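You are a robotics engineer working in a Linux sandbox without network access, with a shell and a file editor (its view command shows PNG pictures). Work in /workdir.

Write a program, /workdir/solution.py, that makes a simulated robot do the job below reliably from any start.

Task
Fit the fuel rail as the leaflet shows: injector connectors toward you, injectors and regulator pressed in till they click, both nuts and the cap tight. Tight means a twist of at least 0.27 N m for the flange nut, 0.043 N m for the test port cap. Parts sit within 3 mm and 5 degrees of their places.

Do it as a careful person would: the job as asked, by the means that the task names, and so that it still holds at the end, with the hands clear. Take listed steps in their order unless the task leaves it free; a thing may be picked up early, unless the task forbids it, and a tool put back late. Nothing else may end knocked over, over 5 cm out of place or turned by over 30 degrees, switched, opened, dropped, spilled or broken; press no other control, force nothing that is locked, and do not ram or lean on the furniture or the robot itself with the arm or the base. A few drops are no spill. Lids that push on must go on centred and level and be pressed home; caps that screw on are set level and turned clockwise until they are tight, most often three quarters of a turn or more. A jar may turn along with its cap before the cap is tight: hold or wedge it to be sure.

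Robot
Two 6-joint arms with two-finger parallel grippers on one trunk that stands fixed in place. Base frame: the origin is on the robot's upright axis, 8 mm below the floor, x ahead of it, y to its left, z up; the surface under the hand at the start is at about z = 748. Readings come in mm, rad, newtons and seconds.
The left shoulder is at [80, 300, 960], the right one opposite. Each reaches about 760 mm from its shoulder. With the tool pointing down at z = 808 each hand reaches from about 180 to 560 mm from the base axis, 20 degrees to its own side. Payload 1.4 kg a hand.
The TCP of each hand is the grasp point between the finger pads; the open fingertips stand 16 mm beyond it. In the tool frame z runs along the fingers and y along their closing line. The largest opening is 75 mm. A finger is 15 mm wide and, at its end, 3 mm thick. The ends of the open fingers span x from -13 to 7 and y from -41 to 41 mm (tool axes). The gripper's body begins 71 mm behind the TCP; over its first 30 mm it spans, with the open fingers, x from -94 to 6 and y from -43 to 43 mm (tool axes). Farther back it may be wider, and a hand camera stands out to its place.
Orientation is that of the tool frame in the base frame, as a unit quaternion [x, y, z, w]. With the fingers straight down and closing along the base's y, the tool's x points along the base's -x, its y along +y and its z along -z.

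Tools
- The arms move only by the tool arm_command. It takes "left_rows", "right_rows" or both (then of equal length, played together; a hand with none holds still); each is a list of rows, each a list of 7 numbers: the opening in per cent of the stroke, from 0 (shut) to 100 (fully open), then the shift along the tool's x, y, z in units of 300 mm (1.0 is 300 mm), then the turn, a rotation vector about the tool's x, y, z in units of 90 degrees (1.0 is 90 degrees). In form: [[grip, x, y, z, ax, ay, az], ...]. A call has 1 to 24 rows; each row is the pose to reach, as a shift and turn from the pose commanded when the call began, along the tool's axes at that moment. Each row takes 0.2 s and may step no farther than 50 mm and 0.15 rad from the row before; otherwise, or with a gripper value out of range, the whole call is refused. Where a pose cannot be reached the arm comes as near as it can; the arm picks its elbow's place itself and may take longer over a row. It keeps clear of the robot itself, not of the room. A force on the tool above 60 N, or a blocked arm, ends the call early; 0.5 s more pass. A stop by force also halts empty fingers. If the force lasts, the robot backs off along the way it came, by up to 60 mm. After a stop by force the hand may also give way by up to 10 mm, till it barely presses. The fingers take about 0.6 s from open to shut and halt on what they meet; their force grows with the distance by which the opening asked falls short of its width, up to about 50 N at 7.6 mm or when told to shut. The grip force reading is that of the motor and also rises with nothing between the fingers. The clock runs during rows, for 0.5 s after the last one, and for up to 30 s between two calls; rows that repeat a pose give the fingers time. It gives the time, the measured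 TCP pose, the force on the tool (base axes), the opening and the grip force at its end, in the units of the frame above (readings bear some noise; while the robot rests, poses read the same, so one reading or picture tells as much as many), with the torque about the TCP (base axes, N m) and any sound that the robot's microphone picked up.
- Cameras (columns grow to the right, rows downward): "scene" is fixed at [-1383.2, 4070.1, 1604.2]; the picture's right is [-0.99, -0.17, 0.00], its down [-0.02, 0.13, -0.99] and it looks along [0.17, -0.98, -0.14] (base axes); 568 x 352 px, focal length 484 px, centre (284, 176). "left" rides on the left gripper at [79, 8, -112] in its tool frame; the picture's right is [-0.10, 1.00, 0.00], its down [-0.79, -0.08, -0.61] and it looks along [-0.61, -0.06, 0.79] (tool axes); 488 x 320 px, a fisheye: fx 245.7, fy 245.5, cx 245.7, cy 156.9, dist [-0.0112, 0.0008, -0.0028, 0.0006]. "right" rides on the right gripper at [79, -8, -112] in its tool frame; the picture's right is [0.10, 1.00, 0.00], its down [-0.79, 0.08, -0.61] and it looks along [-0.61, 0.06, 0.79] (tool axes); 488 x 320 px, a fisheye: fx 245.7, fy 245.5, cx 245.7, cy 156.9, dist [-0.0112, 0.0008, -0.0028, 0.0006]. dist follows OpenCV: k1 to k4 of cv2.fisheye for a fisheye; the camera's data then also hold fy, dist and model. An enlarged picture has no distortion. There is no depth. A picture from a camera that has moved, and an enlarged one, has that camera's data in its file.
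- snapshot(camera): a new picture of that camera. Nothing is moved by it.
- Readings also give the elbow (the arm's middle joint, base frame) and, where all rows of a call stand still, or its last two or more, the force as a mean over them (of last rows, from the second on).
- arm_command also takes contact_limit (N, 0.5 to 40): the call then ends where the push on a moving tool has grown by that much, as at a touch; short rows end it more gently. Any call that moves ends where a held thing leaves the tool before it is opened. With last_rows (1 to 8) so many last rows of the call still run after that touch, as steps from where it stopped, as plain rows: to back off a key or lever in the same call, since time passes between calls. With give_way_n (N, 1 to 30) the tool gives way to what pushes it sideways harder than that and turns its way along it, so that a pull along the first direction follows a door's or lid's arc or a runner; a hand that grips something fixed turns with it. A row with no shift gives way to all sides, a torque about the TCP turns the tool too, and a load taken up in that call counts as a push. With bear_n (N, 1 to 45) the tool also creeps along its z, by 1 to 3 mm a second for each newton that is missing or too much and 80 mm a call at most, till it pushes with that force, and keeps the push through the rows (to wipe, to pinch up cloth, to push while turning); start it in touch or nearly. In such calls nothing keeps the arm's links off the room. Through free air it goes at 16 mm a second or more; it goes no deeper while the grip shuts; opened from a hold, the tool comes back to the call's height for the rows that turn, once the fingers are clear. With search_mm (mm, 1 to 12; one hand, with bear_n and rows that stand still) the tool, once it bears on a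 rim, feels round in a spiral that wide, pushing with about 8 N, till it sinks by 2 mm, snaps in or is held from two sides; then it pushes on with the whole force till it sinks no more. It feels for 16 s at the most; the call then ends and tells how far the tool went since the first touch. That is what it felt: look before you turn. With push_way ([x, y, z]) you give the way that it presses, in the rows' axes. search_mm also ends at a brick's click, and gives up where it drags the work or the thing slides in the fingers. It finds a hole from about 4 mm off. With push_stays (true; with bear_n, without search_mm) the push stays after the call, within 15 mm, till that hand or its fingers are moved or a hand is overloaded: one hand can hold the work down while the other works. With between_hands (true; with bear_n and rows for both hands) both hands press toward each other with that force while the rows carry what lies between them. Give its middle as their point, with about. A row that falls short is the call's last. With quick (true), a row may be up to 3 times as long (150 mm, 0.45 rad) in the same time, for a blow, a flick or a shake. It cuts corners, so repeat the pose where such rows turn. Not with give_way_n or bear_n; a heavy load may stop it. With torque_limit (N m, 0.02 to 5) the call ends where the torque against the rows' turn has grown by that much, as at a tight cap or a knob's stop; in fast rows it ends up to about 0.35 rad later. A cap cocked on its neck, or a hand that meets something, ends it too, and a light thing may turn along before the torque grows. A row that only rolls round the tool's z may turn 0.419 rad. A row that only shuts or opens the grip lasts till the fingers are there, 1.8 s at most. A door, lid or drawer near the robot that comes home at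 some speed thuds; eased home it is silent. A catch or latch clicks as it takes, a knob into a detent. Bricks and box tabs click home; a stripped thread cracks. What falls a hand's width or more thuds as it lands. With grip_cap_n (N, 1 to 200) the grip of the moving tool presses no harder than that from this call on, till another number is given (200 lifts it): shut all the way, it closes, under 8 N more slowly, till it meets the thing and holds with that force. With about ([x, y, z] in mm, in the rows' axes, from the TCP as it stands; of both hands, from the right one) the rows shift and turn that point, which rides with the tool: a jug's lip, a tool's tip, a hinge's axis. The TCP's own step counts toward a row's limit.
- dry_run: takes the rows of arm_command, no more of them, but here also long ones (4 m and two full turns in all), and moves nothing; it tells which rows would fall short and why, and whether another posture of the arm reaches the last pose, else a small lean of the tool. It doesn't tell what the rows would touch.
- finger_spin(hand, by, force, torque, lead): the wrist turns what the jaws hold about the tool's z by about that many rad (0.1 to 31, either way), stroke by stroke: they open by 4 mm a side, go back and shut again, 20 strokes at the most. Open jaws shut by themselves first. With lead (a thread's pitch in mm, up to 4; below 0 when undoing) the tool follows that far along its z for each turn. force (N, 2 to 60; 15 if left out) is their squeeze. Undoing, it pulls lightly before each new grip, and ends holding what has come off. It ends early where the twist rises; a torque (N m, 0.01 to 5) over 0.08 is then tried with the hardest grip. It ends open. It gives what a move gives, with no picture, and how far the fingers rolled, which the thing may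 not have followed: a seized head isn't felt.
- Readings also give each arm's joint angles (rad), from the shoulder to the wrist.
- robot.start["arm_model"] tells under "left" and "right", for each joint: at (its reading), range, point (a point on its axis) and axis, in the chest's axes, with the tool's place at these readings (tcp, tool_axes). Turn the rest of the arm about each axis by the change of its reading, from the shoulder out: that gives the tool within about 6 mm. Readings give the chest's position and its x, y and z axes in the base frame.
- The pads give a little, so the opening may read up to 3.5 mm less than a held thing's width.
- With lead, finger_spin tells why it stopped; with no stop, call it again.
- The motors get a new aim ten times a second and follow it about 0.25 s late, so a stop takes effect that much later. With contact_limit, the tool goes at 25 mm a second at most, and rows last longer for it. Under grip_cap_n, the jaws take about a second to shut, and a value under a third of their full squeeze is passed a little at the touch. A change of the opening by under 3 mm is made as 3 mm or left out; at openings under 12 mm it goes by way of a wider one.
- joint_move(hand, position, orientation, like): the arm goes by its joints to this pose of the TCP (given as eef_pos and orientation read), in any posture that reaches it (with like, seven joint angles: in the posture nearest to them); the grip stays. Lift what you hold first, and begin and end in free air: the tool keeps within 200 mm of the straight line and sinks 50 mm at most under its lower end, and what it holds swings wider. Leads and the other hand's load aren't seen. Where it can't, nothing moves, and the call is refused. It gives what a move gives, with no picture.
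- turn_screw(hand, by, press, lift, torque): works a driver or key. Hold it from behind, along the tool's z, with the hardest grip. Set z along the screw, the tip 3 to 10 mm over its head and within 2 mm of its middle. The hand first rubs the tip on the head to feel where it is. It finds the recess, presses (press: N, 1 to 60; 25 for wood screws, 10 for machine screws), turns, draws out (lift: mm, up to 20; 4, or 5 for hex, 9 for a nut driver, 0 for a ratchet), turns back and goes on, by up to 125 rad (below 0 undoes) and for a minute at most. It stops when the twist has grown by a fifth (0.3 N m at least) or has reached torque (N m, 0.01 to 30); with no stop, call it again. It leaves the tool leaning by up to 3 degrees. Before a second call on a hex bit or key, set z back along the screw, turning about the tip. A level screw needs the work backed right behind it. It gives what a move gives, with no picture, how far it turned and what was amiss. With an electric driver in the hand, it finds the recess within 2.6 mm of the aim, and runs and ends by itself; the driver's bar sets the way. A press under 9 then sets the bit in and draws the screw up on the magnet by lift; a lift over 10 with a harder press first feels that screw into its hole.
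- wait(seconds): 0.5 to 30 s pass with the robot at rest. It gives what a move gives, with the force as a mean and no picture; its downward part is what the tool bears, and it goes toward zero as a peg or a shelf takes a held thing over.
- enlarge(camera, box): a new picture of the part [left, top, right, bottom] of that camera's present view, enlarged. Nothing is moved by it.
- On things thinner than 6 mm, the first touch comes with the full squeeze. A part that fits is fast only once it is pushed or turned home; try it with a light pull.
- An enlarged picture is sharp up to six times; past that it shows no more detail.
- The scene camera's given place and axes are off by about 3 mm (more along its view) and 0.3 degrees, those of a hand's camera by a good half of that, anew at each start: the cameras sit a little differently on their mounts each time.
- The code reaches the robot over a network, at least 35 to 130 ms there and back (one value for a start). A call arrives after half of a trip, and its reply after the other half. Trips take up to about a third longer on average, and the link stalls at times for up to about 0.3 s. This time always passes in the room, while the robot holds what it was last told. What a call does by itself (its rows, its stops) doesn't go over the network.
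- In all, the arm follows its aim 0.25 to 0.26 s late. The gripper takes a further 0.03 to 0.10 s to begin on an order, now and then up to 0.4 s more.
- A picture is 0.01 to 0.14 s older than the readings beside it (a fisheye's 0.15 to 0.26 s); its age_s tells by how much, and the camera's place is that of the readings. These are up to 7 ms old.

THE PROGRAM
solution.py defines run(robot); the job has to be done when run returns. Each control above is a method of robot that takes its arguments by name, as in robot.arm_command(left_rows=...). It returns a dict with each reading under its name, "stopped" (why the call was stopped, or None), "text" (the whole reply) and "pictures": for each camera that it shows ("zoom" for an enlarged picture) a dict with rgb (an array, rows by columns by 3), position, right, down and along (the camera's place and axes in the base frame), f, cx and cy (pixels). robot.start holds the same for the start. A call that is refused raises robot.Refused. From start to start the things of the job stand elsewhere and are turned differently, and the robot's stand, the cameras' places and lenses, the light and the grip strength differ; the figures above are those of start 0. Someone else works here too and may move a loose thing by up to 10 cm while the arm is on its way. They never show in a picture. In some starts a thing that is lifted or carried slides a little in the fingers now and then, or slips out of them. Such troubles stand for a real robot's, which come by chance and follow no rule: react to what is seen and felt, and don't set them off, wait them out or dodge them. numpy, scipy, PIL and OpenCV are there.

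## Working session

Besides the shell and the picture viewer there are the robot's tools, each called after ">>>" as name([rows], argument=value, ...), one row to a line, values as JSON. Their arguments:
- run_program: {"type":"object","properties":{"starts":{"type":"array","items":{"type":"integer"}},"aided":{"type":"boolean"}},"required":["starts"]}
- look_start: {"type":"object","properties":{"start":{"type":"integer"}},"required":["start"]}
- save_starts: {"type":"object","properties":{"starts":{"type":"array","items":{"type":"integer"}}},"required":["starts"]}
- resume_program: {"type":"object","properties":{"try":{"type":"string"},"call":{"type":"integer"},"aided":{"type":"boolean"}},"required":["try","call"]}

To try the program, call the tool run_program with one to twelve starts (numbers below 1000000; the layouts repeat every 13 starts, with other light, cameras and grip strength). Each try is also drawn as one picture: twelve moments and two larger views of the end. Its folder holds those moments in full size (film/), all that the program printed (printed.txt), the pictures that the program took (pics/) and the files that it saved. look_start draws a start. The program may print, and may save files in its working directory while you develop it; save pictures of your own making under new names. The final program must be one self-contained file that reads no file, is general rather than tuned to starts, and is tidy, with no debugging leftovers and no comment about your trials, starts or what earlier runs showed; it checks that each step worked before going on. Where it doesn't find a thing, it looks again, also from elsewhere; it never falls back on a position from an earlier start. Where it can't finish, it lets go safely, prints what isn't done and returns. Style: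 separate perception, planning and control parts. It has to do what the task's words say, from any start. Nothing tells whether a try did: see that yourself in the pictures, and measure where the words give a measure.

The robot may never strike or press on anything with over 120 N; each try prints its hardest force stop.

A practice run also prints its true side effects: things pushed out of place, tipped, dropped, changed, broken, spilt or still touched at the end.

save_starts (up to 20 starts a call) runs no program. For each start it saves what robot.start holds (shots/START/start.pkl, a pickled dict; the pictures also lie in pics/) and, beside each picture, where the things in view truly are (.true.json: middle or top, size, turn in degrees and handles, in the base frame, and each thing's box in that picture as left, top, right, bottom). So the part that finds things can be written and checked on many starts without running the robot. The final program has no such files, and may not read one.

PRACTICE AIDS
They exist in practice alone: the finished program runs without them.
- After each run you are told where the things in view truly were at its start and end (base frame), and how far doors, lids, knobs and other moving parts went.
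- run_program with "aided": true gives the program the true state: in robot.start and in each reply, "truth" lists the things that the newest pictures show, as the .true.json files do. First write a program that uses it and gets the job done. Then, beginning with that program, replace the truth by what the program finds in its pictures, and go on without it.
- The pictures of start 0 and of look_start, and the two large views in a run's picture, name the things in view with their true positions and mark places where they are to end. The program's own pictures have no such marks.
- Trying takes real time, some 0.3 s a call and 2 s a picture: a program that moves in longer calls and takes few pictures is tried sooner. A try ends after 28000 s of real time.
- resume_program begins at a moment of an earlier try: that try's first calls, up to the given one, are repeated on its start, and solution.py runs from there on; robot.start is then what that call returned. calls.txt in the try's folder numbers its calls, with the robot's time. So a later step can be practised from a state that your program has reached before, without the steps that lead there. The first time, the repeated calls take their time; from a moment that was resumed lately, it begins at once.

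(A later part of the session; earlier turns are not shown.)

```bash
cd /workdir && cat src/c_things.py | sed -n 1,317p | grep -v "^$" | awk 'NR<=30 || /rail/ || f{print} /^def rail/{f=1} /^def [a-qs-z]/{f=0}' | head -90; grep -n "class \|^def \|    def " src/c_things.py src/b_shape.py
```

```text
# The things at size factor 1.  Each stands on its origin with z up; x points away from the robot
# and y to its left when the thing is fitted.
ORIGIN = np.zeros(3)
PITCH = 91.0
BOSS_Y = PITCH * np.array([1.5, 0.5, -0.5, -1.5])
BOSS_TOP, SEAL_FLOOR = 71.1, 66.1
STUD_X, STUD_Y, POST_TOP, STUD_TOP = 45.2, (PITCH, -PITCH), 110.9, 154.5
PLATE = ((-65.6, -202.2, 0), (130.7, 202.2, 6))
SEAL_HEIGHT, SPACER_HEIGHT, NUT_HEIGHT, CAP_HEIGHT = 10.9, 27.2, 9.0, 17.0
NOZZLE, INJECTOR_HEIGHT, SPIGOT = 19.3, 78.9, 11.9
BAR_SIDE, BAR_LOW, BAR_TOP, TAB_LOW, TAB_TOP = 10.75, 14.9, 34.2, 16.0, 19.2
PORT_Y, PORT_FOOT, PORT_TOP = 160.6, 39.7, 48.7
SOCKET_Y, SOCKET_TOP = -160.9, 47.0
BLOCK_PITCH, BLOCK_HALF = 64.2, (133.7, 69.5)
SEAL_BLOCK_TOP, PARTS_BLOCK_TOP, STAND_TOP = 28.6, 21.3, 36.5
DRIVER_DEPTH, DRIVER_NOSE = 27.8, 10.3
SEAL_SPOTS = [(BLOCK_PITCH * k, 37.3, SEAL_BLOCK_TOP) for k in (-1.5, -0.5, 0.5, 1.5)]
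INJECTOR_HOLES = [(BLOCK_PITCH * k, -26.8, SEAL_BLOCK_TOP) for k in (-1.5, -0.5, 0.5, 1.5)]
SPACER_SPOTS = [(BLOCK_PITCH * k, 34.5, PARTS_BLOCK_TOP) for k in (-1.5, -0.5)]
NUT_SPOTS = [(BLOCK_PITCH * k, -34.5, PARTS_BLOCK_TOP) for k in (-1.5, -0.5)]
CAP_SPOT, REGULATOR_HOLE = (37.0, -35.0, PARTS_BLOCK_TOP), (36.1, 30.6, PARTS_BLOCK_TOP)
RAIL_SEAT = POST_TOP + SPACER_HEIGHT - TAB_LOW
SEATS = {
    'seal': [(0, y, SEAL_FLOOR) for y in BOSS_Y],
    'injector': [(0, y, SEAL_FLOOR + SEAL_HEIGHT - NOZZLE) for y in BOSS_Y],
    'spacer': [(STUD_X, y, POST_TOP) for y in STUD_Y],
    'rail': [(0, 0, RAIL_SEAT)],
    'nut': [(STUD_X, y, RAIL_SEAT + TAB_TOP) for y in STUD_Y],
    'cap': [(0, PORT_Y, RAIL_SEAT + PORT_FOOT)],
    'regulator': [(0, SOCKET_Y, RAIL_SEAT + SOCKET_TOP - SPIGOT)],
def rail_shape():
    shape = Shape()
    def section(y, inset=0.0):
        side, low, top, bevel = BAR_SIDE - inset, BAR_LOW + inset, BAR_TOP - inset, 3.2 - inset
        return np.array([(sign * x, y, z) for sign in (-1, 1) for x, z in
                         ((side - bevel, low), (side, low + bevel), (side, top - bevel), (side - bevel, top))])
    shape.hull(np.vstack([section(-177), section(177), section(-180.3, 3), section(180.3, 3)]))
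    for x, z in ((0, 3.2), (3.2, 0)):
        shape.box((x - BAR_SIDE, -180.3, BAR_LOW + z), (BAR_SIDE - x, 180.3, BAR_TOP - z))
    for a, b in zip(section(-176), section(176)):
        shape.line(a, b)
    for y in (-180.3, 180.3):
        shape.loop(np.array([(-7.6, y, 18), (-7.6, y, 31), (7.6, y, 31), (7.6, y, 18)]))
    for y in BOSS_Y:
        shape.lathe((0, y, 0), Z, [(0, 0, ''), (11.8, 0, 'o|'), (11.8, 15.5, 'o'), (7, 15.5, '')])
        shape.rod((0, y, 0), Z, 11.8, 0, 15.5)
    shape.lathe((0, SOCKET_Y, 0), Z, [(10.5, BAR_TOP, 'o|'), (10.5, SOCKET_TOP, 'o'), (8.3, SOCKET_TOP, 'o'),
                                      (7.3, SOCKET_TOP - 1, 'o'), (7.3, BAR_TOP, '')])
    shape.rod((0, SOCKET_Y, 0), Z, 10.5, BAR_TOP, SOCKET_TOP)
    shape.lathe((0, PORT_Y, 0), Z, [(6.7, BAR_TOP, '|'), (6.7, PORT_FOOT, ''), (4.05, PORT_FOOT, 'o|'),
                                    (4.05, PORT_TOP, 'o'), (0, PORT_TOP + 0.5, '')])
    shape.rod((0, PORT_Y, 0), Z, 7, BAR_TOP, PORT_FOOT)
    shape.rod((0, PORT_Y, 0), Z, 4.05, PORT_FOOT, PORT_TOP)
    shape.lathe((0, 180.3, 24.5), Y, [(8, 0, ''), (8, 5, ''), (4.3, 5, '|'), (4.3, 17.5, ''), (5.3, 17.5, '|'),
                                      (3.6, 23.5, 'o'), (0, 23.5, '')])
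    shape.rod((0, 180.3, 24.5), Y, 6, 0, 23.5)
    for y in STUD_Y:
        tip = [(STUD_X + 12.7 * np.cos(k), y + 12.7 * np.sin(k), TAB_TOP) for k in np.linspace(-80, 80, 9) * DEG]
        outline = np.array([(BAR_SIDE, y - 17.2, TAB_TOP), *tip, (BAR_SIDE, y + 17.2, TAB_TOP)])
        for a, b in zip(outline, outline[1:]):
            shape.line(a, b)
        shape.hull(np.vstack([outline, outline - (TAB_TOP - TAB_LOW) * Z]))
        shape.circle(np.array([STUD_X, y, TAB_TOP]), Z, 5.4)
        shape.box((BAR_SIDE, y - 14.5, TAB_LOW), (STUD_X + 11, y + 14.5, TAB_TOP))
    return shape
def block_shape(half, top, holes, bore=6.7):
    'rail': rail_shape(),
src/c_things.py:35:def rectangle(low, high, z):
src/c_things.py:39:def manifold_shape():
src/c_things.py:77:def ring_shape(radius, height, bore, bevel):
src/c_things.py:86:def cap_shape():
src/c_things.py:94:def nut_shape():
src/c_things.py:109:def regulator_shape():
src/c_things.py:121:def injector_shape():
src/c_things.py:140:def ring_points(radius, heights, count):
src/c_things.py:157:def rail_shape():
src/c_things.py:160:    def section(y, inset=0.0):
src/c_things.py:196:def block_shape(half, top, holes, bore=6.7):
src/c_things.py:209:def driver_shape():
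src/c_things.py:223:def leaflet_shape():
src/c_things.py:234:def unknown_shape():
src/c_things.py:260:def make(kind, frame, scale):
src/c_things.py:272:def hand_shape(opening):
src/c_things.py:284:def finger_edges(opening):
src/c_things.py:294:def finger_balls():
src/c_things.py:313:def hand_balls(opening):
src/b_shape.py:7:class Shape:
src/b_shape.py:10:    def __init__(self):
src/b_shape.py:19:    def _stations(span):
src/b_shape.py:23:    def _mark(self, points, directions, span, radius=0.0, slope=0.0, side=0.0):
src/b_shape.py:30:    def line(self, a, b):
src/b_shape.py:35:    def loop(self, corners):
src/b_shape.py:39:    def circle(self, centre, axis, radius):
src/b_shape.py:46:    def lathe(self, origin, axis, profile):
src/b_shape.py:65:    def hull(self, corners):
src/b_shape.py:68:    def block(self, low, high):
src/b_shape.py:73:    def box(self, low, high, frame=np.eye(4)):
src/b_shape.py:78:    def rod(self, origin, axis, radius, z0, z1):
src/b_shape.py:82:    def edge_points(self, eye):
src/b_shape.py:100:    def first_hit(self, eye, rays):
src/b_shape.py:132:    def bounds(self):
src/b_shape.py:140:    def middle(self):
src/b_shape.py:144:    def size(self):
src/b_shape.py:148:    def balls(self):
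src/b_shape.py:158:    def distance(self, points, horizon):
src/b_shape.py:182:class Thing:
src/b_shape.py:185:    def __init__(self, kind, shape, frame, scale=1.0):
src/b_shape.py:188:    def at(self, frame):
src/b_shape.py:192:    def place(self):
src/b_shape.py:196:    def middle(self):
src/b_shape.py:200:    def size(self):
src/b_shape.py:203:    def point(self, local):
src/b_shape.py:206:    def local(self, points):
src/b_shape.py:209:    def first_hit(self, eye, rays):
src/b_shape.py:212:    def balls(self):
src/b_shape.py:216:    def distance(self, points, horizon=60.0):
```

```bash
cd /workdir && cat src/f_search.py
```

```text
TABLE_LOW, TABLE_HIGH = np.array([180.0, -790.0]), np.array([940.0, 790.0])


class PlanView:
    """The pictures' edges as seen from straight above, sharp for what lies at one height."""

    STEP, PADDED = 2.0, (900, 500)

    def __init__(self, pictures, z):
        self.places = level_grid(TABLE_LOW, TABLE_HIGH, self.STEP, z)
        self.size = tuple(((TABLE_HIGH - TABLE_LOW) // self.STEP + 1).astype(int)[::-1])
        total, weights = np.zeros(self.size + (4,), np.float32), np.zeros(self.size, np.float32)
        for picture in pictures:
            pixels, sight = picture.project(self.places), picture.eye - self.places
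            weight = picture.shows(pixels) * np.clip(sight[:, 2] * 300 ** 2 / length(sight) ** 3, 0, 1) ** 2
            weight = cv2.erode(weight.reshape(self.size).astype(np.float32), np.ones((3, 3)))
            image = picture.sample(picture.smooth(0.7), pixels).reshape(self.size + (3,))
            total += edge_directions(image) * weight[..., None]
            weights += weight
        self.field = spread_edges(total / (weights[..., None] + 0.02), 1.5)
        self.spectrum = fft.rfft2(self.field, self.PADDED, axes=(0, 1))

    def matches(self, thing, height, yaws, allowed, count):
        """The thing at the places and yaws at which its level edges of that height match best."""
        edges = thing.shape.edges
        edges = edges[(np.abs(edges[:, 2] - height) < 1) & (np.abs(edges[:, 5]) < 0.01) & (edges[:, 8] == 0)]
        best, best_yaw = np.zeros(len(self.places)), np.zeros(len(self.places))
        for yaw in yaws:
            points, run = (part @ rot(2, yaw).T for part in (edges[:, :3] * thing.scale, edges[:, 3:6]))
            template = np.zeros(self.PADDED + (4,), np.float32)
            column, row = np.rint(-points[:, :2] / self.STEP).astype(int).T
            np.add.at(template, (row, column), edge_pattern(run) / len(edges))
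            scores = fft.irfft2(np.einsum('ijk,ijk->ij', self.spectrum, fft.rfft2(template, axes=(0, 1))))
            scores = scores[:self.size[0], :self.size[1]].ravel()
            best_yaw[scores > best] = yaw
            best = np.maximum(best, scores)
        rows = np.argsort(-best)[:40000]
        rows = rows[allowed(self.places[rows])]
        return [thing.at(pose(self.places[i] - height * thing.scale * Z, rot(2, best_yaw[i])))
                for i in rows[summits(self.places[rows], best[rows], 12, count)]]


def in_the_way(thing, eye, target, radius=60.0):
    """Whether the thing comes near enough to the line of sight to hide something at the target."""
    return thing.distance(np.linspace(eye, target, 12), 2 * radius).min() < radius


def best_views(pictures, points, others, count):
    """The pictures that show most of the points, from near and from above."""
    merits = []
    for picture in pictures:
        sight = picture.eye - points.mean(axis=0)
        merits.append(picture.sees(points, others, 3).mean() * (0.3 + unit(sight)[2]) / length(sight))
    return [pictures[i] for i in np.argsort(merits)[::-1][:count] if merits[i] > 0]


def upright_doubt(shift, yaw_deg):
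    """Covariance of the pose of a thing that stands on a known surface."""
    return spread((shift, shift, 0.7), (0.2, 0.2, yaw_deg))


def load_of(block):
    """The small parts at their spots on a block."""
    spots = {'seal block': [('seal', spot) for spot in SEAL_SPOTS],
             'parts block': [('spacer', spot) for spot in SPACER_SPOTS] + [('nut', spot) for spot in NUT_SPOTS]
             + [('cap', CAP_SPOT)], 'stand': [('driver', (STAND_TOP - DRIVER_DEPTH) * Z)]}.get(block.kind, [])
    return [make(kind, pose(block.point(spot), axes_of(block.frame)), block.scale) for kind, spot in spots]


def find_standing(kind, pictures, manifold, others):
    """Searches the table for one of the big things; None if it isn't seen."""
    height, colour, rise, least = {
        'seal block': (SEAL_BLOCK_TOP, None, 0, 0.45), 'parts block': (PARTS_BLOCK_TOP, None, 0, 0.45),
        'rail': (BAR_TOP, 'blue', -6, 0.4), 'stand': (STAND_TOP, 'orange', 75, 0.25), 'leaflet': (0, None, 0, 0.3)}[kind]
    leaflet = kind == 'leaflet'

    def allowed(places):
        local = manifold.local(places)
        behind = (local[:, 0] > PLATE[1][0] + 30) & (np.abs(local[:, 1]) < 350)
        free = np.all([thing.distance(places) > 5 for thing in others], axis=0)
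        if colour:
            tint = tint_share(pictures, places + rise * manifold.scale * Z, others, colour)
            free &= tint >= 0.4 * tint.max()
        return free & (behind | (not leaflet))

    plan = PlanView(pictures, manifold.place[2] + height * manifold.scale)
    starts = plan.matches(make(kind, np.eye(4), 0.93 if leaflet else manifold.scale), height,
                          (np.arange(-45, 46, 2) if leaflet else np.arange(0, 360, 3)) * DEG, allowed, 5)
    if leaflet:
        starts = [make(kind, start.frame, scale) for start in starts for scale in (0.88, 0.93, 0.98)]
    else:
        starts += [start.at(start.frame @ pose(axes=rot(2, np.pi))) for start in starts]
    found = []
    for start in starts:
        views = best_views(pictures, start.point(start.shape.edges[::40, :3]), others, 6)
        if views:
            fit = fit_edges(start, views, upright_doubt(10, 3), others, blurs=(3, 2, 1, 0.8))
            parts = [fit_edges(part, views, upright_doubt(2, 20), blurs=(1.5, 0.8)).match for part in load_of(fit.thing)]
            found.append((min(1, fit.count / 200) * np.mean([fit.match] * (len(parts) + 1) + parts), fit.thing))
    dbg(kind, np.array([f[0] for f in found]))  #dev
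    score, thing = max(found, key=lambda pair: pair[0], default=(0, None))
    return thing if score > least else None


def seen_share(pictures, places, others, evidence):
    """The mean of evidence(picture, pixels, distances) over the pictures that show each place."""
    total, count = np.zeros(len(places)), np.zeros(len(places))
    for picture in pictures:
        distances = length(places - picture.eye)
        rows = np.flatnonzero(picture.shows(picture.project(places)) & (distances < 600))
        rows = rows[picture.sees(places[rows], others, hand=False)]
        weight = np.minimum(330 / distances[rows], 1) ** 2
        total[rows] += weight * evidence(picture, picture.project(places[rows]), distances[rows])
        count[rows] += weight
    return total / (count + 0.7)


def tint_share(pictures, places, others, colour):
    return seen_share(pictures, places, others, lambda picture, pixels, _: picture.sample(
        cv2.GaussianBlur(picture.tint(colour), (0, 0), 3), pixels))


def green_spots(pictures, table, others, count):
    """Places above the table that look green in all pictures, the clearest first."""
    places = []
    for picture in pictures:
        _, _, sizes, middles = cv2.connectedComponentsWithStats((picture.tint('green') > 0.5).astype(np.uint8))
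        rays = picture.rays(middles[1:][sizes[1:, 4] > 5])
        rays = rays[rays[:, 2] < -0.2]
        places += [picture.eye + rays * (table + z - picture.eye[2]) / rays[:, 2:] for z in range(8, 130, 3)]
    places = np.vstack(places + [np.zeros((0, 3))])
    places = places[((places[:, :2] > TABLE_LOW) & (places[:, :2] < TABLE_HIGH)).all(axis=1)]
    places = places[np.all([thing.distance(places) > 3 for thing in others], axis=0)]
    scores = tint_share(pictures, places, others, 'green')
    dbg('green', scores[summits(places, scores, 30, count)])  #dev
    return places[summits(places, scores - 0.2, 30, count)]


def round_spots(pictures, places, radius, colour, others, count):
    """The places at which a ball of that colour shows best in all pictures."""
    angles = np.arange(16) * np.pi / 8
    ring = np.column_stack([np.cos(angles), np.sin(angles)])
    pattern = np.column_stack([np.cos(2 * angles), np.sin(2 * angles)]) / len(ring)

    def outline(picture, pixels, distances):
        rim = pixels[:, None] + (radius * picture.focal[0] / distances)[:, None, None] * ring
        tint = picture.sample(picture.tint(colour), (rim + pixels[:, None]) / 2).mean(axis=1)
        return tint * np.maximum(dot(picture.sample(picture.edge_field(1.5)[..., :2], rim), pattern), 0).sum(axis=1)

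    places = places[np.all([thing.distance(places + 0.6 * radius * Z) > 0.7 * radius for thing in others], axis=0)]
    scores = seen_share(pictures, places, others, outline)
    dbg('round', scores[summits(places, scores, 1.5 * radius, count)])  #dev
    return places[summits(places, scores, 1.5 * radius, count)]


def attitudes(tilts_deg, turns, rolls=1):
    """Rotations that tip a thing by the tilts toward evenly spaced sides, rolled about its own axis."""
    return np.array([rot(2, 2 * np.pi * turn / count) @ rot(1, tilt) @ rot(2, 2 * np.pi * roll / rolls)
                     for tilt in np.array(tilts_deg) * DEG for count in [max(1, round(turns * np.sin(tilt)))]
                     for turn in range(count) for roll in range(rolls)])


def likeness(fit, pictures, others):
    """The match of a fit's edges, lessened where the pictures lack the thing's colour."""
    if fit.thing.kind not in COLOURS:
        return fit.match
    colour, points = COLOURS[fit.thing.kind]
    points = fit.thing.point(points)
    tints = np.concatenate([picture.sample(picture.tint(colour), picture.project(points))[picture.sees(points, others)]
                            for picture in pictures])
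    return fit.match * min(1, (tints.sum() + 1) / (0.7 * len(tints) + 1))


def settle(starts, pictures, others, merit=likeness):
    """The best of the edge fits from several starts, with its merit."""
    per_mm = np.mean([picture.focal[0] / length(starts[0].place - picture.eye) for picture in pictures])
    others = [thing for thing in others if any(in_the_way(thing, picture.eye, starts[0].middle) for picture in pictures)]

    def ranked(things, blurs=(3, 2, 1.5, 1, 0.6, 0.4, 0.3)):
        fits = [fit_edges(thing, pictures, spread_at(spread(4, 12), thing.place - thing.middle), others,
                          np.maximum(per_mm * np.array(blurs), 0.8), slack=2.5) for thing in things]
        return sorted(((fit, merit(fit, pictures, others) * min(1, fit.count / 50)) for fit in fits), key=lambda pair: -pair[1])

    best = ranked([fit.thing for fit, _ in ranked(starts, (3, 2, 1.5))[:4]])[0][0].thing
    steps = np.random.default_rng(0).normal(size=(6, 6)) * [2, 2, 2, 0.15, 0.15, 0.15]
    return ranked([best] + [best.at(shifted(turned_about(best.frame, best.middle, rotation(step[3:])), step[:3]))
                            for step in steps])[0]


def green_pixels(picture, spot, others):
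    """Some of the green pixels round a spot that belong to none of the others."""
    pixels = 4 * np.argwhere(picture.tint('green')[::4, ::4] > 0.7)[:, ::-1]
    pixels = pixels[length(np.cross(picture.rays(pixels), spot - picture.eye)) < 35]
    for thing in others:
        if thing.kind == 'injector':
            pixels = pixels[length(np.cross(picture.rays(pixels), thing.point(INJECTOR_CORE[2]) - picture.eye)) > 22]
    return pixels[::len(pixels) // 40 + 1]


def pose_injector(spot, pictures, scale, others):
    """The injector whose green part is at the spot, from its colours and then its edges."""
    depths = [picture.depth(others) for picture in pictures]
    greens = [green_pixels(picture, spot, others) for picture in pictures]
    floor = others[0].place[2]

    def colours(frames):
        spine = placed(frames, INJECTOR_SPINE * scale)
        gaps = np.minimum(others[0].distance(spine.reshape(-1, 3), 5).reshape(len(frames), -1), spine[..., 2] - floor)
        total = np.minimum(gaps - 2, 0).sum(axis=-1) / 20
        for picture, green in zip(pictures, greens):
            pixels = picture.project(placed(frames, INJECTOR_CORE * scale))
            misses = length(pixels[:, None] - green[:, None]).min(axis=-1) * length(spot - picture.eye) / picture.focal[0]
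            total -= np.clip((misses / scale - 12) / 5, 0, 1).sum(axis=-1) / (len(green) + 1) / len(pictures)
        for colour, points, weight in (('green', INJECTOR_GREEN, 0.6), ('red', INJECTOR_RED, 0.3),
                                       ('dark', INJECTOR_DARK, 0.3)):
            points = placed(frames, points * scale)
            for picture, depth in zip(pictures, depths):
                pixels = picture.project(points)
                hidden = ~picture.inside(pixels) | (picture.sample(depth, pixels / 4) < length(points - picture.eye) - 2)
                hidden |= (colour != 'green') & (picture.sample(picture.tint('green'), pixels) > 0.5)
                tint = np.where(hidden, 0.4, picture.sample(picture.tint(colour), pixels))
                total += weight * tint.mean(axis=-1) / len(pictures)
        return total

    def unlike(frames, scores, apart, count):
        marks = (axes_of(frames) @ [[0, -0.7], [0, 0], [1, 0]]).reshape(-1, 6)
        return frames[summits(marks, scores + 9, apart, count)]

    middle = pose(-INJECTOR_GREEN.mean(axis=0) * scale)
    frames = pose(spot, attitudes(np.arange(0, 181, 15), 24, 12))
    frames = unlike(frames, colours(frames @ middle), 0.5, 70)
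    random = np.random.default_rng(0)
    for size in (1.5, 1.2, 1, 0.8, 0.6, 0.4, 0.3):
        steps = random.normal(size=(40 * len(frames), 6)) * size * [2.5, 2.5, 2.5, 0.1, 0.1, 0.1]
        steps[:len(frames)] = 0
        trials = nudged(np.tile(frames, (40, 1, 1)), steps)
        scores = colours(trials @ middle).reshape(40, -1)
        frames = trials.reshape(40, -1, 4, 4)[scores.argmax(axis=0), np.arange(len(frames))]
    starts = [make('injector', frame @ middle, scale) for frame in unlike(frames, scores.max(axis=0), 0.4, 12)]
    return settle(starts, pictures, others, lambda fit, *_: (2 * fit.match + colours(fit.thing.frame[None])[0]) / 3)


def pose_round(kind, spot, pictures, scale, others):
    """The turned part whose middle is near the spot, however it lies."""
    ticks = np.arange(-6, 7, 3.0)
    shifts = np.stack(np.meshgrid(ticks, ticks, ticks), axis=-1).reshape(-1, 3)
    tilts = {'regulator': (0, 55, 75, 90, 105, 125, 180), 'seal': (0, 22, 45, 68, 90), 'spacer': (0, 90)}
    starts = []
    for axes in attitudes(tilts.get(kind, (0, 90, 180)), 20):
        guess = make(kind, pose(spot, axes) @ pose(-SHAPES[kind].middle * scale), scale)
        scores = sweep(guess, pictures, guess.place + shifts, 2, tile=1e4, samples=40)
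        starts.append((scores.max(), guess.at(shifted(guess.frame, shifts[scores.argmax()]))))
    starts.sort(key=lambda start: -start[0])
    return settle([start for _, start in starts[:6]], pictures, others)


def pose_part(kind, spot, pictures, scale, others):
    """The best fit of a part of that kind at the spot, or else a clear one a little aside, with its merit."""
    if kind == 'injector':
        return pose_injector(spot, pictures, scale, others)
    found = pose_round(kind, spot, pictures, scale, others)
    if found[1] < 0.6:
        colour, radius, _ = BLOBS[kind]
        places = level_grid(spot[:2] - 32, spot[:2] + 32, 4, spot[2])
        for place in round_spots(pictures, places, radius * scale, colour, others, 1):
            if (aside := pose_round(kind, place, pictures, scale, others))[1] > 0.66:
                return aside
    return found


def measure(thing, pictures, focus, doubt, others, restarts=0, trust=0.1):
    """Fits a thing to close pictures, also from some restarts at random poses.

    doubt is the covariance of its pose at the point focus; trust is what the pictures count
    against it, given that the errors of neighbouring edges go together.
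    """
    per_mm = np.mean([picture.focal[0] / length(focus - picture.eye) for picture in pictures])
    others = [other for other in others if any(in_the_way(other, picture.eye, focus, 110) for picture in pictures)]
    span = 2.5 * np.sqrt(np.diag(doubt)[:3].max())
    doubt = spread_at(doubt, thing.place - focus)
    blurs = np.maximum(per_mm * np.array([2.0, 1.4, 1.0, 0.7, 0.45, 0.3, 0.2, 0.15]), 1)
    yaws = np.array((0, 20, -20) if thing.kind == 'nut' and doubt[5, 5] > (10 * DEG) ** 2 else (0,)) * DEG
    steps = np.random.default_rng(0).multivariate_normal(np.zeros(6), doubt, restarts // 2)
    starts = []
    for frame in [*(thing.frame @ pose(axes=rot(2, yaws))), *(nudged(thing.frame, step) for step in (*steps, *-steps))]:
        slid = [thing.at(frame)]
        for picture in (pictures[0], pictures[-1])[:len(pictures)]:
            slid += slide_onto_edges(slid[len(slid) > 1], picture, span, others, keep=1 if restarts else 3)
        starts += slid[-1:] if restarts else slid
    slack = [0.001 if length(picture.eye - pictures[0].eye) < 5 else 0.15 for picture in pictures]
    fits = [fit_edges(start, pictures, doubt * np.sqrt(trust), others, blurs[0 if restarts else 2:6], thing.frame, slack)
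            for start in starts]
    fits = [fit_edges(fit.thing, pictures, doubt * trust, others, blurs[5:], thing.frame, slack) for fit in fits]
    strays = [difference(fit.thing.frame, thing.frame) for fit in fits]
    merits = [fit.match * min(1, fit.count / 40) - 0.008 * stray @ np.linalg.solve(doubt, stray)
              for fit, stray in zip(fits, strays)]
    return fits[int(np.argmax(merits))]


def respun(fit, pictures, others):
    """The fit of an injector, turned about its axis if its connector clearly matches better so."""
    thing = fit.thing
    per_mm = np.mean([picture.focal[0] / length(thing.middle - picture.eye) for picture in pictures])
    others = [other for other in others if any(in_the_way(other, picture.eye, thing.middle) for picture in pictures)]
    doubt = spread_at(spread(0.3, (0.4, 0.4, 3), axes_of(thing.frame)), -40 * axis_of(thing.frame))
    blurs = np.maximum(per_mm * np.array([1.4, 1.0, 0.7, 0.45, 0.3, 0.2, 0.15]), 1)
    best, merit = fit, fit.match + 0.02
    for spin in sorted(range(-176, 180, 8), key=abs):
        if abs(spin) < 35 or 0.5 < best.match < 0.68:
            trial = fit_edges(thing.at(thing.frame @ pose(axes=rot(2, spin * DEG))), pictures, doubt, others, blurs, slack=0.15)
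            worth = trial.match * min(1, trial.count / (0.92 * fit.count + 1)) - 0.0012 * min(abs(spin), 45)
            if worth > merit:
                best, merit = trial, worth
    return best
```

```bash
cd /workdir && sed -n 1,130p src/g_planning.py
```

```text
# =============================================================================
# Planning
# =============================================================================

JOINT_REACH = np.array([450.0, 450.0, 350.0, 240.0, 170.0, 90.0])    # mm of travel that a rad stands for
JOINT_MARGIN = 0.06
TRUNK_EDGE = np.array([160.0, 882.0])    # x and z of the front edge of the plate that the arms stand on


class World:
    """What is known to be on the table."""

    def __init__(self):
        self.things, self.manifold, self.table_sides = [], None, None
        self.mishaps = []

    @property
    def table(self):
        return self.manifold.place[2]

    @property
    def scale(self):
        return self.manifold.scale

    def of_kind(self, *kinds):
        return [thing for thing in self.things if thing.kind in kinds]

    def without(self, *left_out):
        return [self.manifold] + [thing for thing in self.things if not any(thing is other for other in left_out)]

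    def solids(self, *left_out):
        return [thing for thing in self.without(*left_out) if thing.kind != 'unknown']

    def stake_out(self):
        """Takes all that lies between the things for table."""
        feet = [thing.point(rectangle(-0.45 * thing.shape.size, 0.45 * thing.shape.size, 0) + thing.shape.middle)
                if thing.size.max() > 100 else thing.middle for thing in self.solids()]
        self.table_sides = ConvexHull(np.vstack(feet)[:, :2]).equations

    def over_table(self, points, margin=0.0):
        return (points[..., :2] @ self.table_sides[:, :2].T + self.table_sides[:, 2]).max(axis=-1) < -margin

    def with_fitted(self, kinds):
        """This world with all seats of these kinds filled as well."""
        world = copy(self)
        world.things = self.things + [make(kind, pose(self.manifold.point(seat), axes_of(self.manifold.frame)), self.scale)
                                      for kind in kinds for seat in SEATS[kind]]
        return world

    def ground(self, points):
        """The points dropped onto the table, the manifold or a block."""
        eye = np.array([500.0, 0.0, 1e5])
        rays = unit(np.column_stack([points[:, :2], np.full(len(points), self.table)]) - eye)
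        hits = [thing.first_hit(eye, rays) for thing in [self.manifold] + self.of_kind('seal block', 'parts block')]
        return np.column_stack([points[:, :2], np.maximum(eye[2] + np.min(hits, axis=0) * rays[:, 2], self.table)])

    def rested(self, thing):
        """The thing raised or lowered a little, so that it rests on what is under it, unless it stands in a hole."""
        if thing.kind in ('injector', 'regulator', 'driver') and axis_of(thing.frame)[2] > 0.94:
            return thing
        points = thing.point(thing.shape.edges[thing.shape.edges[:, 8] == 0, :3])
        heights = points[:, 2] - self.ground(points)[:, 2]
        lowest = heights[heights > -9].min(initial=10)
        return thing.at(shifted(thing.frame, -lowest * (lowest < 10) * Z))

    def has_space_for(self, thing):
        """Whether a thing can be where it seems to be, and isn't deep in another one."""
        holes = [block.point(INJECTOR_HOLES) for block in self.of_kind('seal block')]
        holes += [block.point([REGULATOR_HOLE]) for block in self.of_kind('parts block')]
        holes += [stand.place for stand in self.of_kind('stand')] + [self.manifold.point(seats) for seats in SEATS.values()]
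        housed = length((np.vstack(holes) - thing.place)[:, :2]).min() < 6
        parts = self.of_kind(thing.kind) if housed else self.of_kind(*SEATS)
        return (self.clearance(thing.balls(), parts if housed else self.solids()) > -9
                and all(part.distance(thing.middle[None])[0] > 3 for part in parts))

    def wariness(self, tools):
        """A cost for tool poses like those in which something has gone wrong."""
        costs = np.zeros(tools.shape[:-2])
        for tool, cost in self.mishaps:
            miss = difference(tools, tool)
            costs += cost * (length(miss[..., :3]) < 70) * (length(miss[..., 3:]) < 20 * DEG)
        return costs

    def clearance(self, balls, things, horizon=25.0):
        """The least gap between each set of balls (..., n, 4) and the table, the trunk or the things."""
        flat = balls.reshape(-1, 4)
        if len(flat) > 40000:
            halves = np.array_split(flat.reshape((-1,) + balls.shape[-2:]), 2)
            return np.concatenate([self.clearance(half, things, horizon) for half in halves]).reshape(balls.shape[:-2])
        gaps = np.minimum(flat[:, 2] - self.table, length(np.maximum(flat[:, ::2] - TRUNK_EDGE, 0)))
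        reach = horizon + flat[:, 3].max(initial=0)
        for thing in things:
            offset = flat[:, :3] - thing.middle
            rows = np.flatnonzero(np.einsum('ij,ij->i', offset, offset) < (length(thing.size) / 2 + reach) ** 2)
            if len(rows):
                gaps[rows] = np.minimum(gaps[rows], thing.distance(flat[rows, :3], reach))
        return np.minimum((gaps - flat[:, 3]).reshape(balls.shape[:-1]).min(axis=-1), horizon)


def arm_balls(model, q, tool_balls):
    """The bulk of the forearm and wrist, and of balls that ride with the tool."""
    _, joints, axes = model.kinematics.chain(q + model.offsets)
    elbow, knuckle, centre = (joints[..., k, None, :] + model.shift for k in (2, 3, 4))
    motor = centre + 60 * axes[..., 4, None, :]
    links = np.concatenate([elbow + np.linspace(0.4, 1, 4)[:, None] * (knuckle - elbow), centre, motor], axis=-2)
    links = np.concatenate([links, np.full(links.shape[:-1] + (1,), 48.0)], axis=-1)
    return np.concatenate([links, placed(model.tool(q), tool_balls)], axis=-2)


def arm_as_thing(model, q, tool_balls, margin):
    """One arm as an obstacle to the other."""
    shoulder, elbow = model.kinematics.chain(q)[1][1:3]
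    shape = Shape()
    for *centre, radius in np.vstack([np.linspace([*shoulder, 55], [*elbow, 55], 4), arm_balls(model, q, tool_balls)]):
        shape.rod(centre, Z, radius + margin, -radius - margin, radius + margin)
        shape.lathe(centre, Z, [(0, -radius, ''), (radius, -radius / 2, ''), (radius, radius / 2, ''), (0, radius, '')])
    return Thing('arm', shape, np.eye(4))


def travel_length(a, b):
    return length((b - a) * JOINT_REACH)


class Router:
    """Finds free ways for one arm with the balls that ride with its tool."""

    def __init__(self, world, model, things, tool_balls):
        self.world, self.model, self.things, self.tool_balls = world, model, things, tool_balls

    def gaps(self, q):
```

```bash
cd /workdir && cat src/i_control.py; sed -n 130,215p src/g_planning.py
```

```text
# =============================================================================
# Control
# =============================================================================

WEIGHTS = {'seal': 0, 'injector': 0.7, 'spacer': 0, 'rail': 3.5, 'nut': 0, 'cap': 0, 'regulator': 0.9, 'driver': 0.9}


class Setback(Exception):
    """A step didn't work; the job looks again and tries once more."""


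class LostGrip(Setback):
    """What the fingers held has left them."""


class Bump(Setback):
    """An arm or a hand has met something."""


class NoGrip(Setback):
    """No hand can take a part as it lies."""


def eased(total):
    """Progress from 0 to 1 after each row, for a way of total full-speed rows."""
    count = 1
    while True:
        rows = np.arange(count)
        speeds = np.minimum(np.minimum(0.45 * (rows + 1), 0.1 * 2.0 ** np.minimum(rows[::-1], 5)), 1)
        if speeds.sum() >= total:
            return np.cumsum(speeds) / speeds.sum()
        count += 1


def settling(rows):
    """The rows with the last one repeated, for the arm to come to rest."""
    return np.vstack([rows, rows[-1]])


class Arm:
    """Moves one arm to true poses in spite of its soft joints and their friction.

    Each joint trails its command by a dead band, on the side given by its last motion;
    the command leads by as much.  The upright joint also has play that its reading doesn't show.
    Rows count from the robot's last command, which isn't told: a Kalman filter keeps track of it,
    and of how far the joints droop in the present posture.
    """

    DEAD_BAND = np.array([0.06, 0.29, 0.14, 0.48, 0.45, 0.48]) * DEG
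    PLAY = np.array([0.16, 0, 0, 0, 0, 0]) * DEG
    REVERSALS = np.array([[0.1], [0.35]]) * DEG    # travel after which a joint is led, and surely trails
    DROOP = np.array([0.03, 0.07, 0.07, 0.15, 0.3, 0.2]) * DEG
    READING_NOISE = np.r_[[0.0005] * 6, [0.15] * 3, [0.0008] * 3]

    def __init__(self, robot, side):
        self.robot, self.side, self.kinematics = robot, side, Kinematics(side)
        self.lens, self.column = robot.start['pictures'][side], None
        self._read(robot.start)
        camera = pose(self.lens['position'], rotation(rotation_vector(
            np.column_stack([self.lens[axis] for axis in ('right', 'down', 'along')]))))
        self.model = ArmModel(self.kinematics, self.q, inverse(self.kinematics.forward(self.q)) @ camera)
        self.asked, self.load, self.leaning = FULL_OPENING, None, False
        self._lose_command()

    def _lose_command(self):
        self.command, self.doubt = self.kinematics.forward(self.reading), block_diag(spread(4, 1), np.diag(self.DROOP ** 2))
        self.pushing, self.droop = np.zeros(6), np.zeros(6)
        self.relax()

    def relax(self):
        """Lets the next rows begin from where the arm is, with no push."""
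        self.intended, self.called, self.ways = self.q, self.q, np.zeros((2, 6))

    def follow(self, share):
        """Lets the next push count from that share of the way by which the hand has given."""
        self.intended = self.intended + share * (self.q - self.intended)

    def _read(self, reply):
        side, sign = self.side, self.kinematics.sign
        angles = reply[side + '_joint angles']
        q = np.array([-sign * angles[0], angles[1], angles[3] - np.pi / 2, angles[4],
                      sign * (angles[5] - np.pi / 2), -sign * angles[6]])
        read = pose(reply[side + '_eef_pos'], Rotation.from_quat(reply[side + '_orientation']).as_matrix())
        system = np.vstack([np.eye(6), self.kinematics.jacobian(q)]) / self.READING_NOISE[:, None]
        misses = np.r_[np.zeros(6), difference(read, self.kinematics.forward(q))] / self.READING_NOISE
        self.reading = q + np.linalg.lstsq(system, misses, rcond=None)[0]
        self.q = np.clip(self.reading if self.column is None else self.column,
                         self.reading - self.PLAY, self.reading + self.PLAY)
        self.column = self.q[0]
        self.width = reply[side + '_width']
        self.force = np.array(reply.get(side + '_mean force', reply[side + '_force']))
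        self.torque = np.array(reply[side + '_wrist_torque'])

    @property
    def tool(self):
        return self.model.tool(self.q)

    @property
    def intended_tool(self):
        return self.model.tool(self.intended)

    @property
    def camera(self):
        return self.model.camera(self.q)

    @property
    def hand(self):
        return Thing('hand', hand_shape(round(self.width)), self.tool)

    @property
    def held(self):
        """The part in the hand, where it is now."""
        return self.load.part.at(self.tool @ self.load.frame)

    def shortfall(self, point=ORIGIN):
        """From where a point of the tool is to where it was meant to be."""
        return carry(self.intended_tool, point) - carry(self.tool, point)

    def preload(self, q, wrench, point):
        """By how much the joints must be led for a point of the tool to push (N) and twist (N mm) so."""
        jacobian = lever(axes_of(self.model.tool(q)) @ point) @ self.kinematics.jacobian(q + self.model.offsets)
        return wrench @ jacobian / self.kinematics.STIFFNESS

    def _lead(self, q, preload):
        """The pose to command so that the joints go on to q."""
        ways = np.clip(self.ways + (q - self.intended) / self.REVERSALS, -1, 1)
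        if ways[0, 0] * self.ways[0, 0] < 0:
            self.column = self.intended[0] + self.q[0] - self.called[0]
        self.ways, self.intended, self.pushing = ways, q, preload
        return self.kinematics.forward(q + ways[0] * (self.DEAD_BAND + self.PLAY) + preload + self.droop)

    def _send(self, commands, openings, options):
        jump = difference(commands[0], self.command)
        if (strides := max(length(jump[:3]) / 49, length(jump[3:]) / 0.148)) > 1:
            shares = np.linspace(0, 1, min(int(3 * strides), 24) + 1)[1:]
            self._send(nudged(self.command, np.outer(shares, jump)), np.full(len(shares), self.asked), {})
        steps = inverse(self.command) @ commands
        rows = np.column_stack([100 * openings / FULL_OPENING, place_of(steps) / 300,
                                rotation_vector(axes_of(steps)) / (np.pi / 2)])
        try:
            reply = self.robot.arm_command(**{self.side + '_rows': rows.round(7).tolist()}, **options)
        except self.robot.Refused as refusal:
            self.relax()
            raise Setback(f'the {self.side} arm refused: {refusal}') from refusal
        self._read(reply)
        carried = block_diag(lever(place_of(commands[-1]) - place_of(self.command)), np.eye(6))
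        self.command, self.asked = commands[-1], openings[-1]
        self.doubt = carried @ self.doubt @ carried.T + block_diag(spread(0.1, 0.03), np.diag(self.DROOP ** 2) / 16)
        if self.load and 'snap' in reply['text']:
            self.load.snapped = True
        leant_before, self.leaning = self.leaning, 'leant on' in reply['text']
        if reply['stopped'] or 'out of reach' in reply['text']:
            self._lose_command()
            why = reply['stopped'] or 'out of reach'
            raise (LostGrip if 'left the tool' in why else Bump)(f'the {self.side} arm was stopped: {why}')
        if self.leaning and not leant_before:
            self.relax()
            raise Bump(f'the {self.side} arm has brushed against something')

    def _track_command(self):
        """Corrects the believed command by where the free arm has come to rest."""
        to_joints = np.linalg.inv(self.kinematics.jacobian(self.reading))
        noise = (to_joints @ spread(0.46, 0.134) @ to_joints.T
                 + np.diag((0.06 * DEG) ** 2 + (self.DEAD_BAND * (1 - np.abs(self.ways[1]))) ** 2))
        effect = np.hstack([to_joints, -np.eye(6)])
        gain = self.doubt @ effect.T @ np.linalg.inv(effect @ self.doubt @ effect.T + noise)
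        step = gain @ (self.reading - self.intended - self.ways[0] * self.PLAY)
        self.command, self.droop = nudged(self.command, step[:6]), self.droop + step[6:]
        self.doubt = self.doubt - gain @ effect @ self.doubt

    def guess_droop(self, q):
        """Begins anew with the droop, from the weight of the load in that posture."""
        weight = self.load and WEIGHTS[self.load.part.kind] * self.load.part.scale ** 3
        self.droop = self.preload(q, np.r_[weight * Z, ORIGIN], self.load.middle) if weight else np.zeros(6)
        self.doubt = block_diag(self.doubt[:6, :6], np.diag(self.DROOP ** 2) + np.outer(self.droop, self.droop) / 6)

    def play(self, path, openings=None, preloads=0.0, free=True, **options):
        """Runs through rows of joint readings, with the fingers' openings and the joints' preloads.

        free tells that the hand ends without touching anything.
        """
        openings = np.broadcast_to(self.asked if openings is None else openings, len(path))
        preloads = np.broadcast_to(preloads, np.shape(path))
        ramp = np.linspace(self.pushing, preloads[0], int(travel_length(self.pushing, preloads[0]) / 4) + 2)[1:-1]
        path, preloads = np.vstack([self.intended] * len(ramp) + [path]), np.vstack([ramp, preloads])
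        openings = np.r_[[self.asked] * len(ramp), openings]
        for rows in np.array_split(np.arange(len(path)), -(-len(path) // 24)):
            self.called = self.intended
            self._send(np.array([self._lead(path[row], preloads[row]) for row in rows]), openings[rows], options)
        if not preloads.any() and length(difference(self.intended_tool, self.tool)[3:]) > 6 * DEG:
            self.relax()
            raise Bump(f'something holds the {self.side} hand back')
        if free:
            self._track_command()

    def _paced(self, path, pace):
        """Rows along a finely sampled path, of at most pace mm or its equal in turning."""
        steps = difference(*(self.kinematics.forward(part) for part in (path[1:], path[:-1])))
        cost = np.maximum(length(steps[:, :3]), 340 * length(steps[:, 3:])) / pace
        progress = np.r_[0, np.cumsum(cost + 1e-9)]
        marks = eased(progress[-1]) * progress[-1]
        return np.column_stack([np.interp(marks, progress, joint) for joint in path.T])

    def travel(self, route, opening=None, pace=33.0):
        """Goes by the joints through free air; the fingers take the opening halfway."""
        self.relax()
        self.guess_droop(route[-1])
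        legs = [self._paced(np.linspace(a, b, 30), pace) for a, b in zip([self.intended, *route], route)]
        rows = np.vstack(legs + [route[-1]])
        arriving = travel_length(rows, route[-1]) < 1.5 * travel_length(rows, self.intended) + 1e-6
        self.play(rows, np.where(arriving, self.asked if opening is None else opening, self.asked))

    def rows(self, tools, pace):
        path, margin = self.model.solve(tools)
        if margin[1:].min() < min(0.012, margin[0]):
            raise Setback(f'the {self.side} arm cannot reach there')
        return self._paced(path, pace)

    def line(self, goal, pace=8.0, point=ORIGIN):
        """Rows that take a point of the tool on a straight line to where it is at the goal pose."""
        start = self.intended_tool @ pose(point)
        steps = np.linspace(0, 1, 16)[:, None] * difference(goal @ pose(point), start)
        return self.rows(nudged(start, steps) @ pose(-point), pace)

    def glide(self, goal, opening=None, pace=8.0, point=ORIGIN, free=True):
        self.relax()
        rows = self.line(goal, pace, point)
        self.play(settling(rows), opening, free=free)

    def push(self, forces, point):
        """Pushes by a point of the tool with one force after the other, from where the tool is meant to be."""
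        wrenches = np.pad([*forces, forces[-1]], ((0, 0), (0, 3)))
        self.play([self.intended] * len(wrenches), None, self.preload(self.intended, wrenches, point), free=False)

    def grip(self, opening, **options):
        self._send(np.array([self.command] * 3), np.full(3, float(opening)), options)

    def shut(self, squeeze, width):
        """Shuts the fingers with a squeeze in N; gently shut, they need a second call to come within the width."""
        with suppress(LostGrip):
            self.grip(0, grip_cap_n=squeeze)
        if self.width > width:
            self.grip(0)

    def blank_picture(self, data):
        return Picture(data, self.camera, self.hand)

    def look(self, points=None, margin=6.0):
        """A picture of all that the camera sees, or one enlarged on the points with a margin in mm."""
        if points is None:
            return self.blank_picture(self.robot.snapshot(camera=self.side)['pictures'][self.side])
        view = self.blank_picture(self.lens)
        pixels = np.clip(view.project(points), 0, view.size)
        low, high = pixels.min(axis=0), pixels.max(axis=0)
        half = (high - low) / 2 + margin * view.focal / length(points - view.eye).min()
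        half = np.minimum(np.maximum(half.max(), 38), view.size / 2)
        middle = np.clip((low + high) / 2, half, view.size - half)
        box = [int(round(value)) for value in (*(middle - half), *(middle + half))]
        return self.blank_picture(self.robot.enlarge(camera=self.side, box=box)['pictures']['zoom'])
    def gaps(self, q):
        gaps = self.world.clearance(arm_balls(self.model, q, self.tool_balls), self.things)
        return np.where(place_of(self.model.tool(q))[..., 0] > 190, gaps, -1.0)

    @staticmethod
    def _free(a, b, ends):
        """The wanted gap shrinks toward the ends of the way to the gaps that these have."""
        q = np.linspace(a, b, int(travel_length(a, b) / 9) + 2)
        spans = np.array([travel_length(end, q) for end, _, _ in ends])
        wanted = np.minimum(np.min([gap - 1 + 0.12 * span for (_, gap, _), span in zip(ends, spans)], axis=0), 16)
        for stride in (5, 1):
            for (_, _, router), span in zip(ends, spans):
                rows = np.flatnonzero(span <= 3 * spans.min(axis=0))[::stride]
                if len(rows) and (router.gaps(q[rows]) < wanted[rows]).any():
                    return False
        return True

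    def route(self, start, goal, arriving):
        """Joint readings to pass from start to goal; None if no way is found.

        arriving is the router for the opening that the fingers take halfway.
        """
        ends = [(q, float(router.gaps(q)), router) for q, router in ((start, self), (goal, arriving))]
        if self._free(start, goal, ends):
            return [goal]
        exits = [self._exits(q, ends) for q in (start, goal)]
        ways = [[a, b] for a in exits[0] for b in exits[1]]
        ways += [[a, self._raised((a + b) / 2, lift), b] for a, b in ways[:12] for lift in (60, 130)]
        ways += [[a, self._hub((a + b) / 2), b] for a in exits[0] for b in exits[1]]
        ways = [way for way in ways if all(q is not None for q in way)]
        ways.sort(key=lambda way: sum(map(travel_length, [start] + way, way + [goal])))
        for way in ways[:250]:
            if all(self._free(a, b, ends) for a, b in zip(way, way[1:])):
                return way + [goal]
        return self._grown([[[end, q] for q in options] for end, options in zip((start, goal), exits)], ends)

    def _grown(self, trees, ends):
        """A way found by growing the free ways from both ends toward random postures until they meet."""
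        random, limits = np.random.default_rng(0), self.model.kinematics.LIMITS + [0.1, -0.1]
        for turn in range(500):
            near, far = trees[turn % 2], trees[1 - turn % 2]
            aim = np.clip(random.normal(near[random.integers(len(near))][-1], 0.4), *limits.T)
            way = min(near, key=lambda way: travel_length(way[-1], aim))
            q = way[-1] + (aim - way[-1]) * min(1, random.uniform(20, 160) / travel_length(way[-1], aim))
            solved, margin = self.model.solve(self.model.tool(q))
            if margin > 0.03 and np.allclose(solved, q, atol=1e-3) and self._free(way[-1], q, ends):
                near.append(way + [q])
                for other in sorted(far, key=lambda way: travel_length(way[-1], q))[:2]:
                    if self._free(q, other[-1], ends):
                        return self._shortened((near[-1] + other[::-1])[::1 - 2 * (turn % 2)], ends)
        return None

    def _shortened(self, way, ends):
        """The way after its first posture, without needless detours."""
        step = next((k for k in range(len(way) - 1, 1, -1) if self._free(way[0], way[k], ends)), 1)
        return [way[step]] + (self._shortened(way[step:], ends) if step < len(way) - 1 else [])

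    def _exits(self, q, ends):
        """The posture itself, and postures in freer air to which it has a straight way."""
        tool = self.model.tool(q)
        inward = unit((self.model.kinematics.base - place_of(tool)) * [1, 1, 0])
        ways = [Z, -axis_of(tool), unit(Z + inward), unit(Z - axis_of(tool)), inward]
        options, margin = self.model.solve(shifted(tool, np.array([d * way for d in (35, 80, 150) for way in ways])))
        return [q] + [option for option in options[margin > 0.03] if self._free(q, option, ends)]

    def _raised(self, q, lift):
        raised, margin = self.model.solve(shifted(self.model.tool(q), lift * Z))
        return raised if margin > 0.03 else None

    @staticmethod
    def _hub(q):
        """A drawn-in, high posture facing the same way."""
        return np.array([q[0], 0.1, -0.15, 1.05, q[4] / 2, q[5]])


def camera_poses(target, distances, aims, asides):
    """Camera poses all round a target that put it at the given angles above and beside the picture's middle."""
    grid = np.meshgrid(np.arange(0, 360, 22.5) * DEG, np.array([25, 38, 50, 62, 74, 86]) * DEG, distances,
                       np.arange(0, 360, 22.5) * DEG, aims, asides, indexing='ij')
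    azimuth, elevation, distance, roll, aim, aside = (values.ravel() for values in grid)
    axes = rot(2, azimuth) @ rot(1, np.pi / 2 + elevation) @ rot(2, roll)
    return pose(target - distance[:, None] * axes[..., 2], axes @ rot(1, aside) @ rot(0, -aim))


def plan_view(router, start, points, distances, earlier=(), steepness=0.0, loaded=False):
    """Joint readings from which the camera sees most of the points, unlike the earlier camera poses.
```

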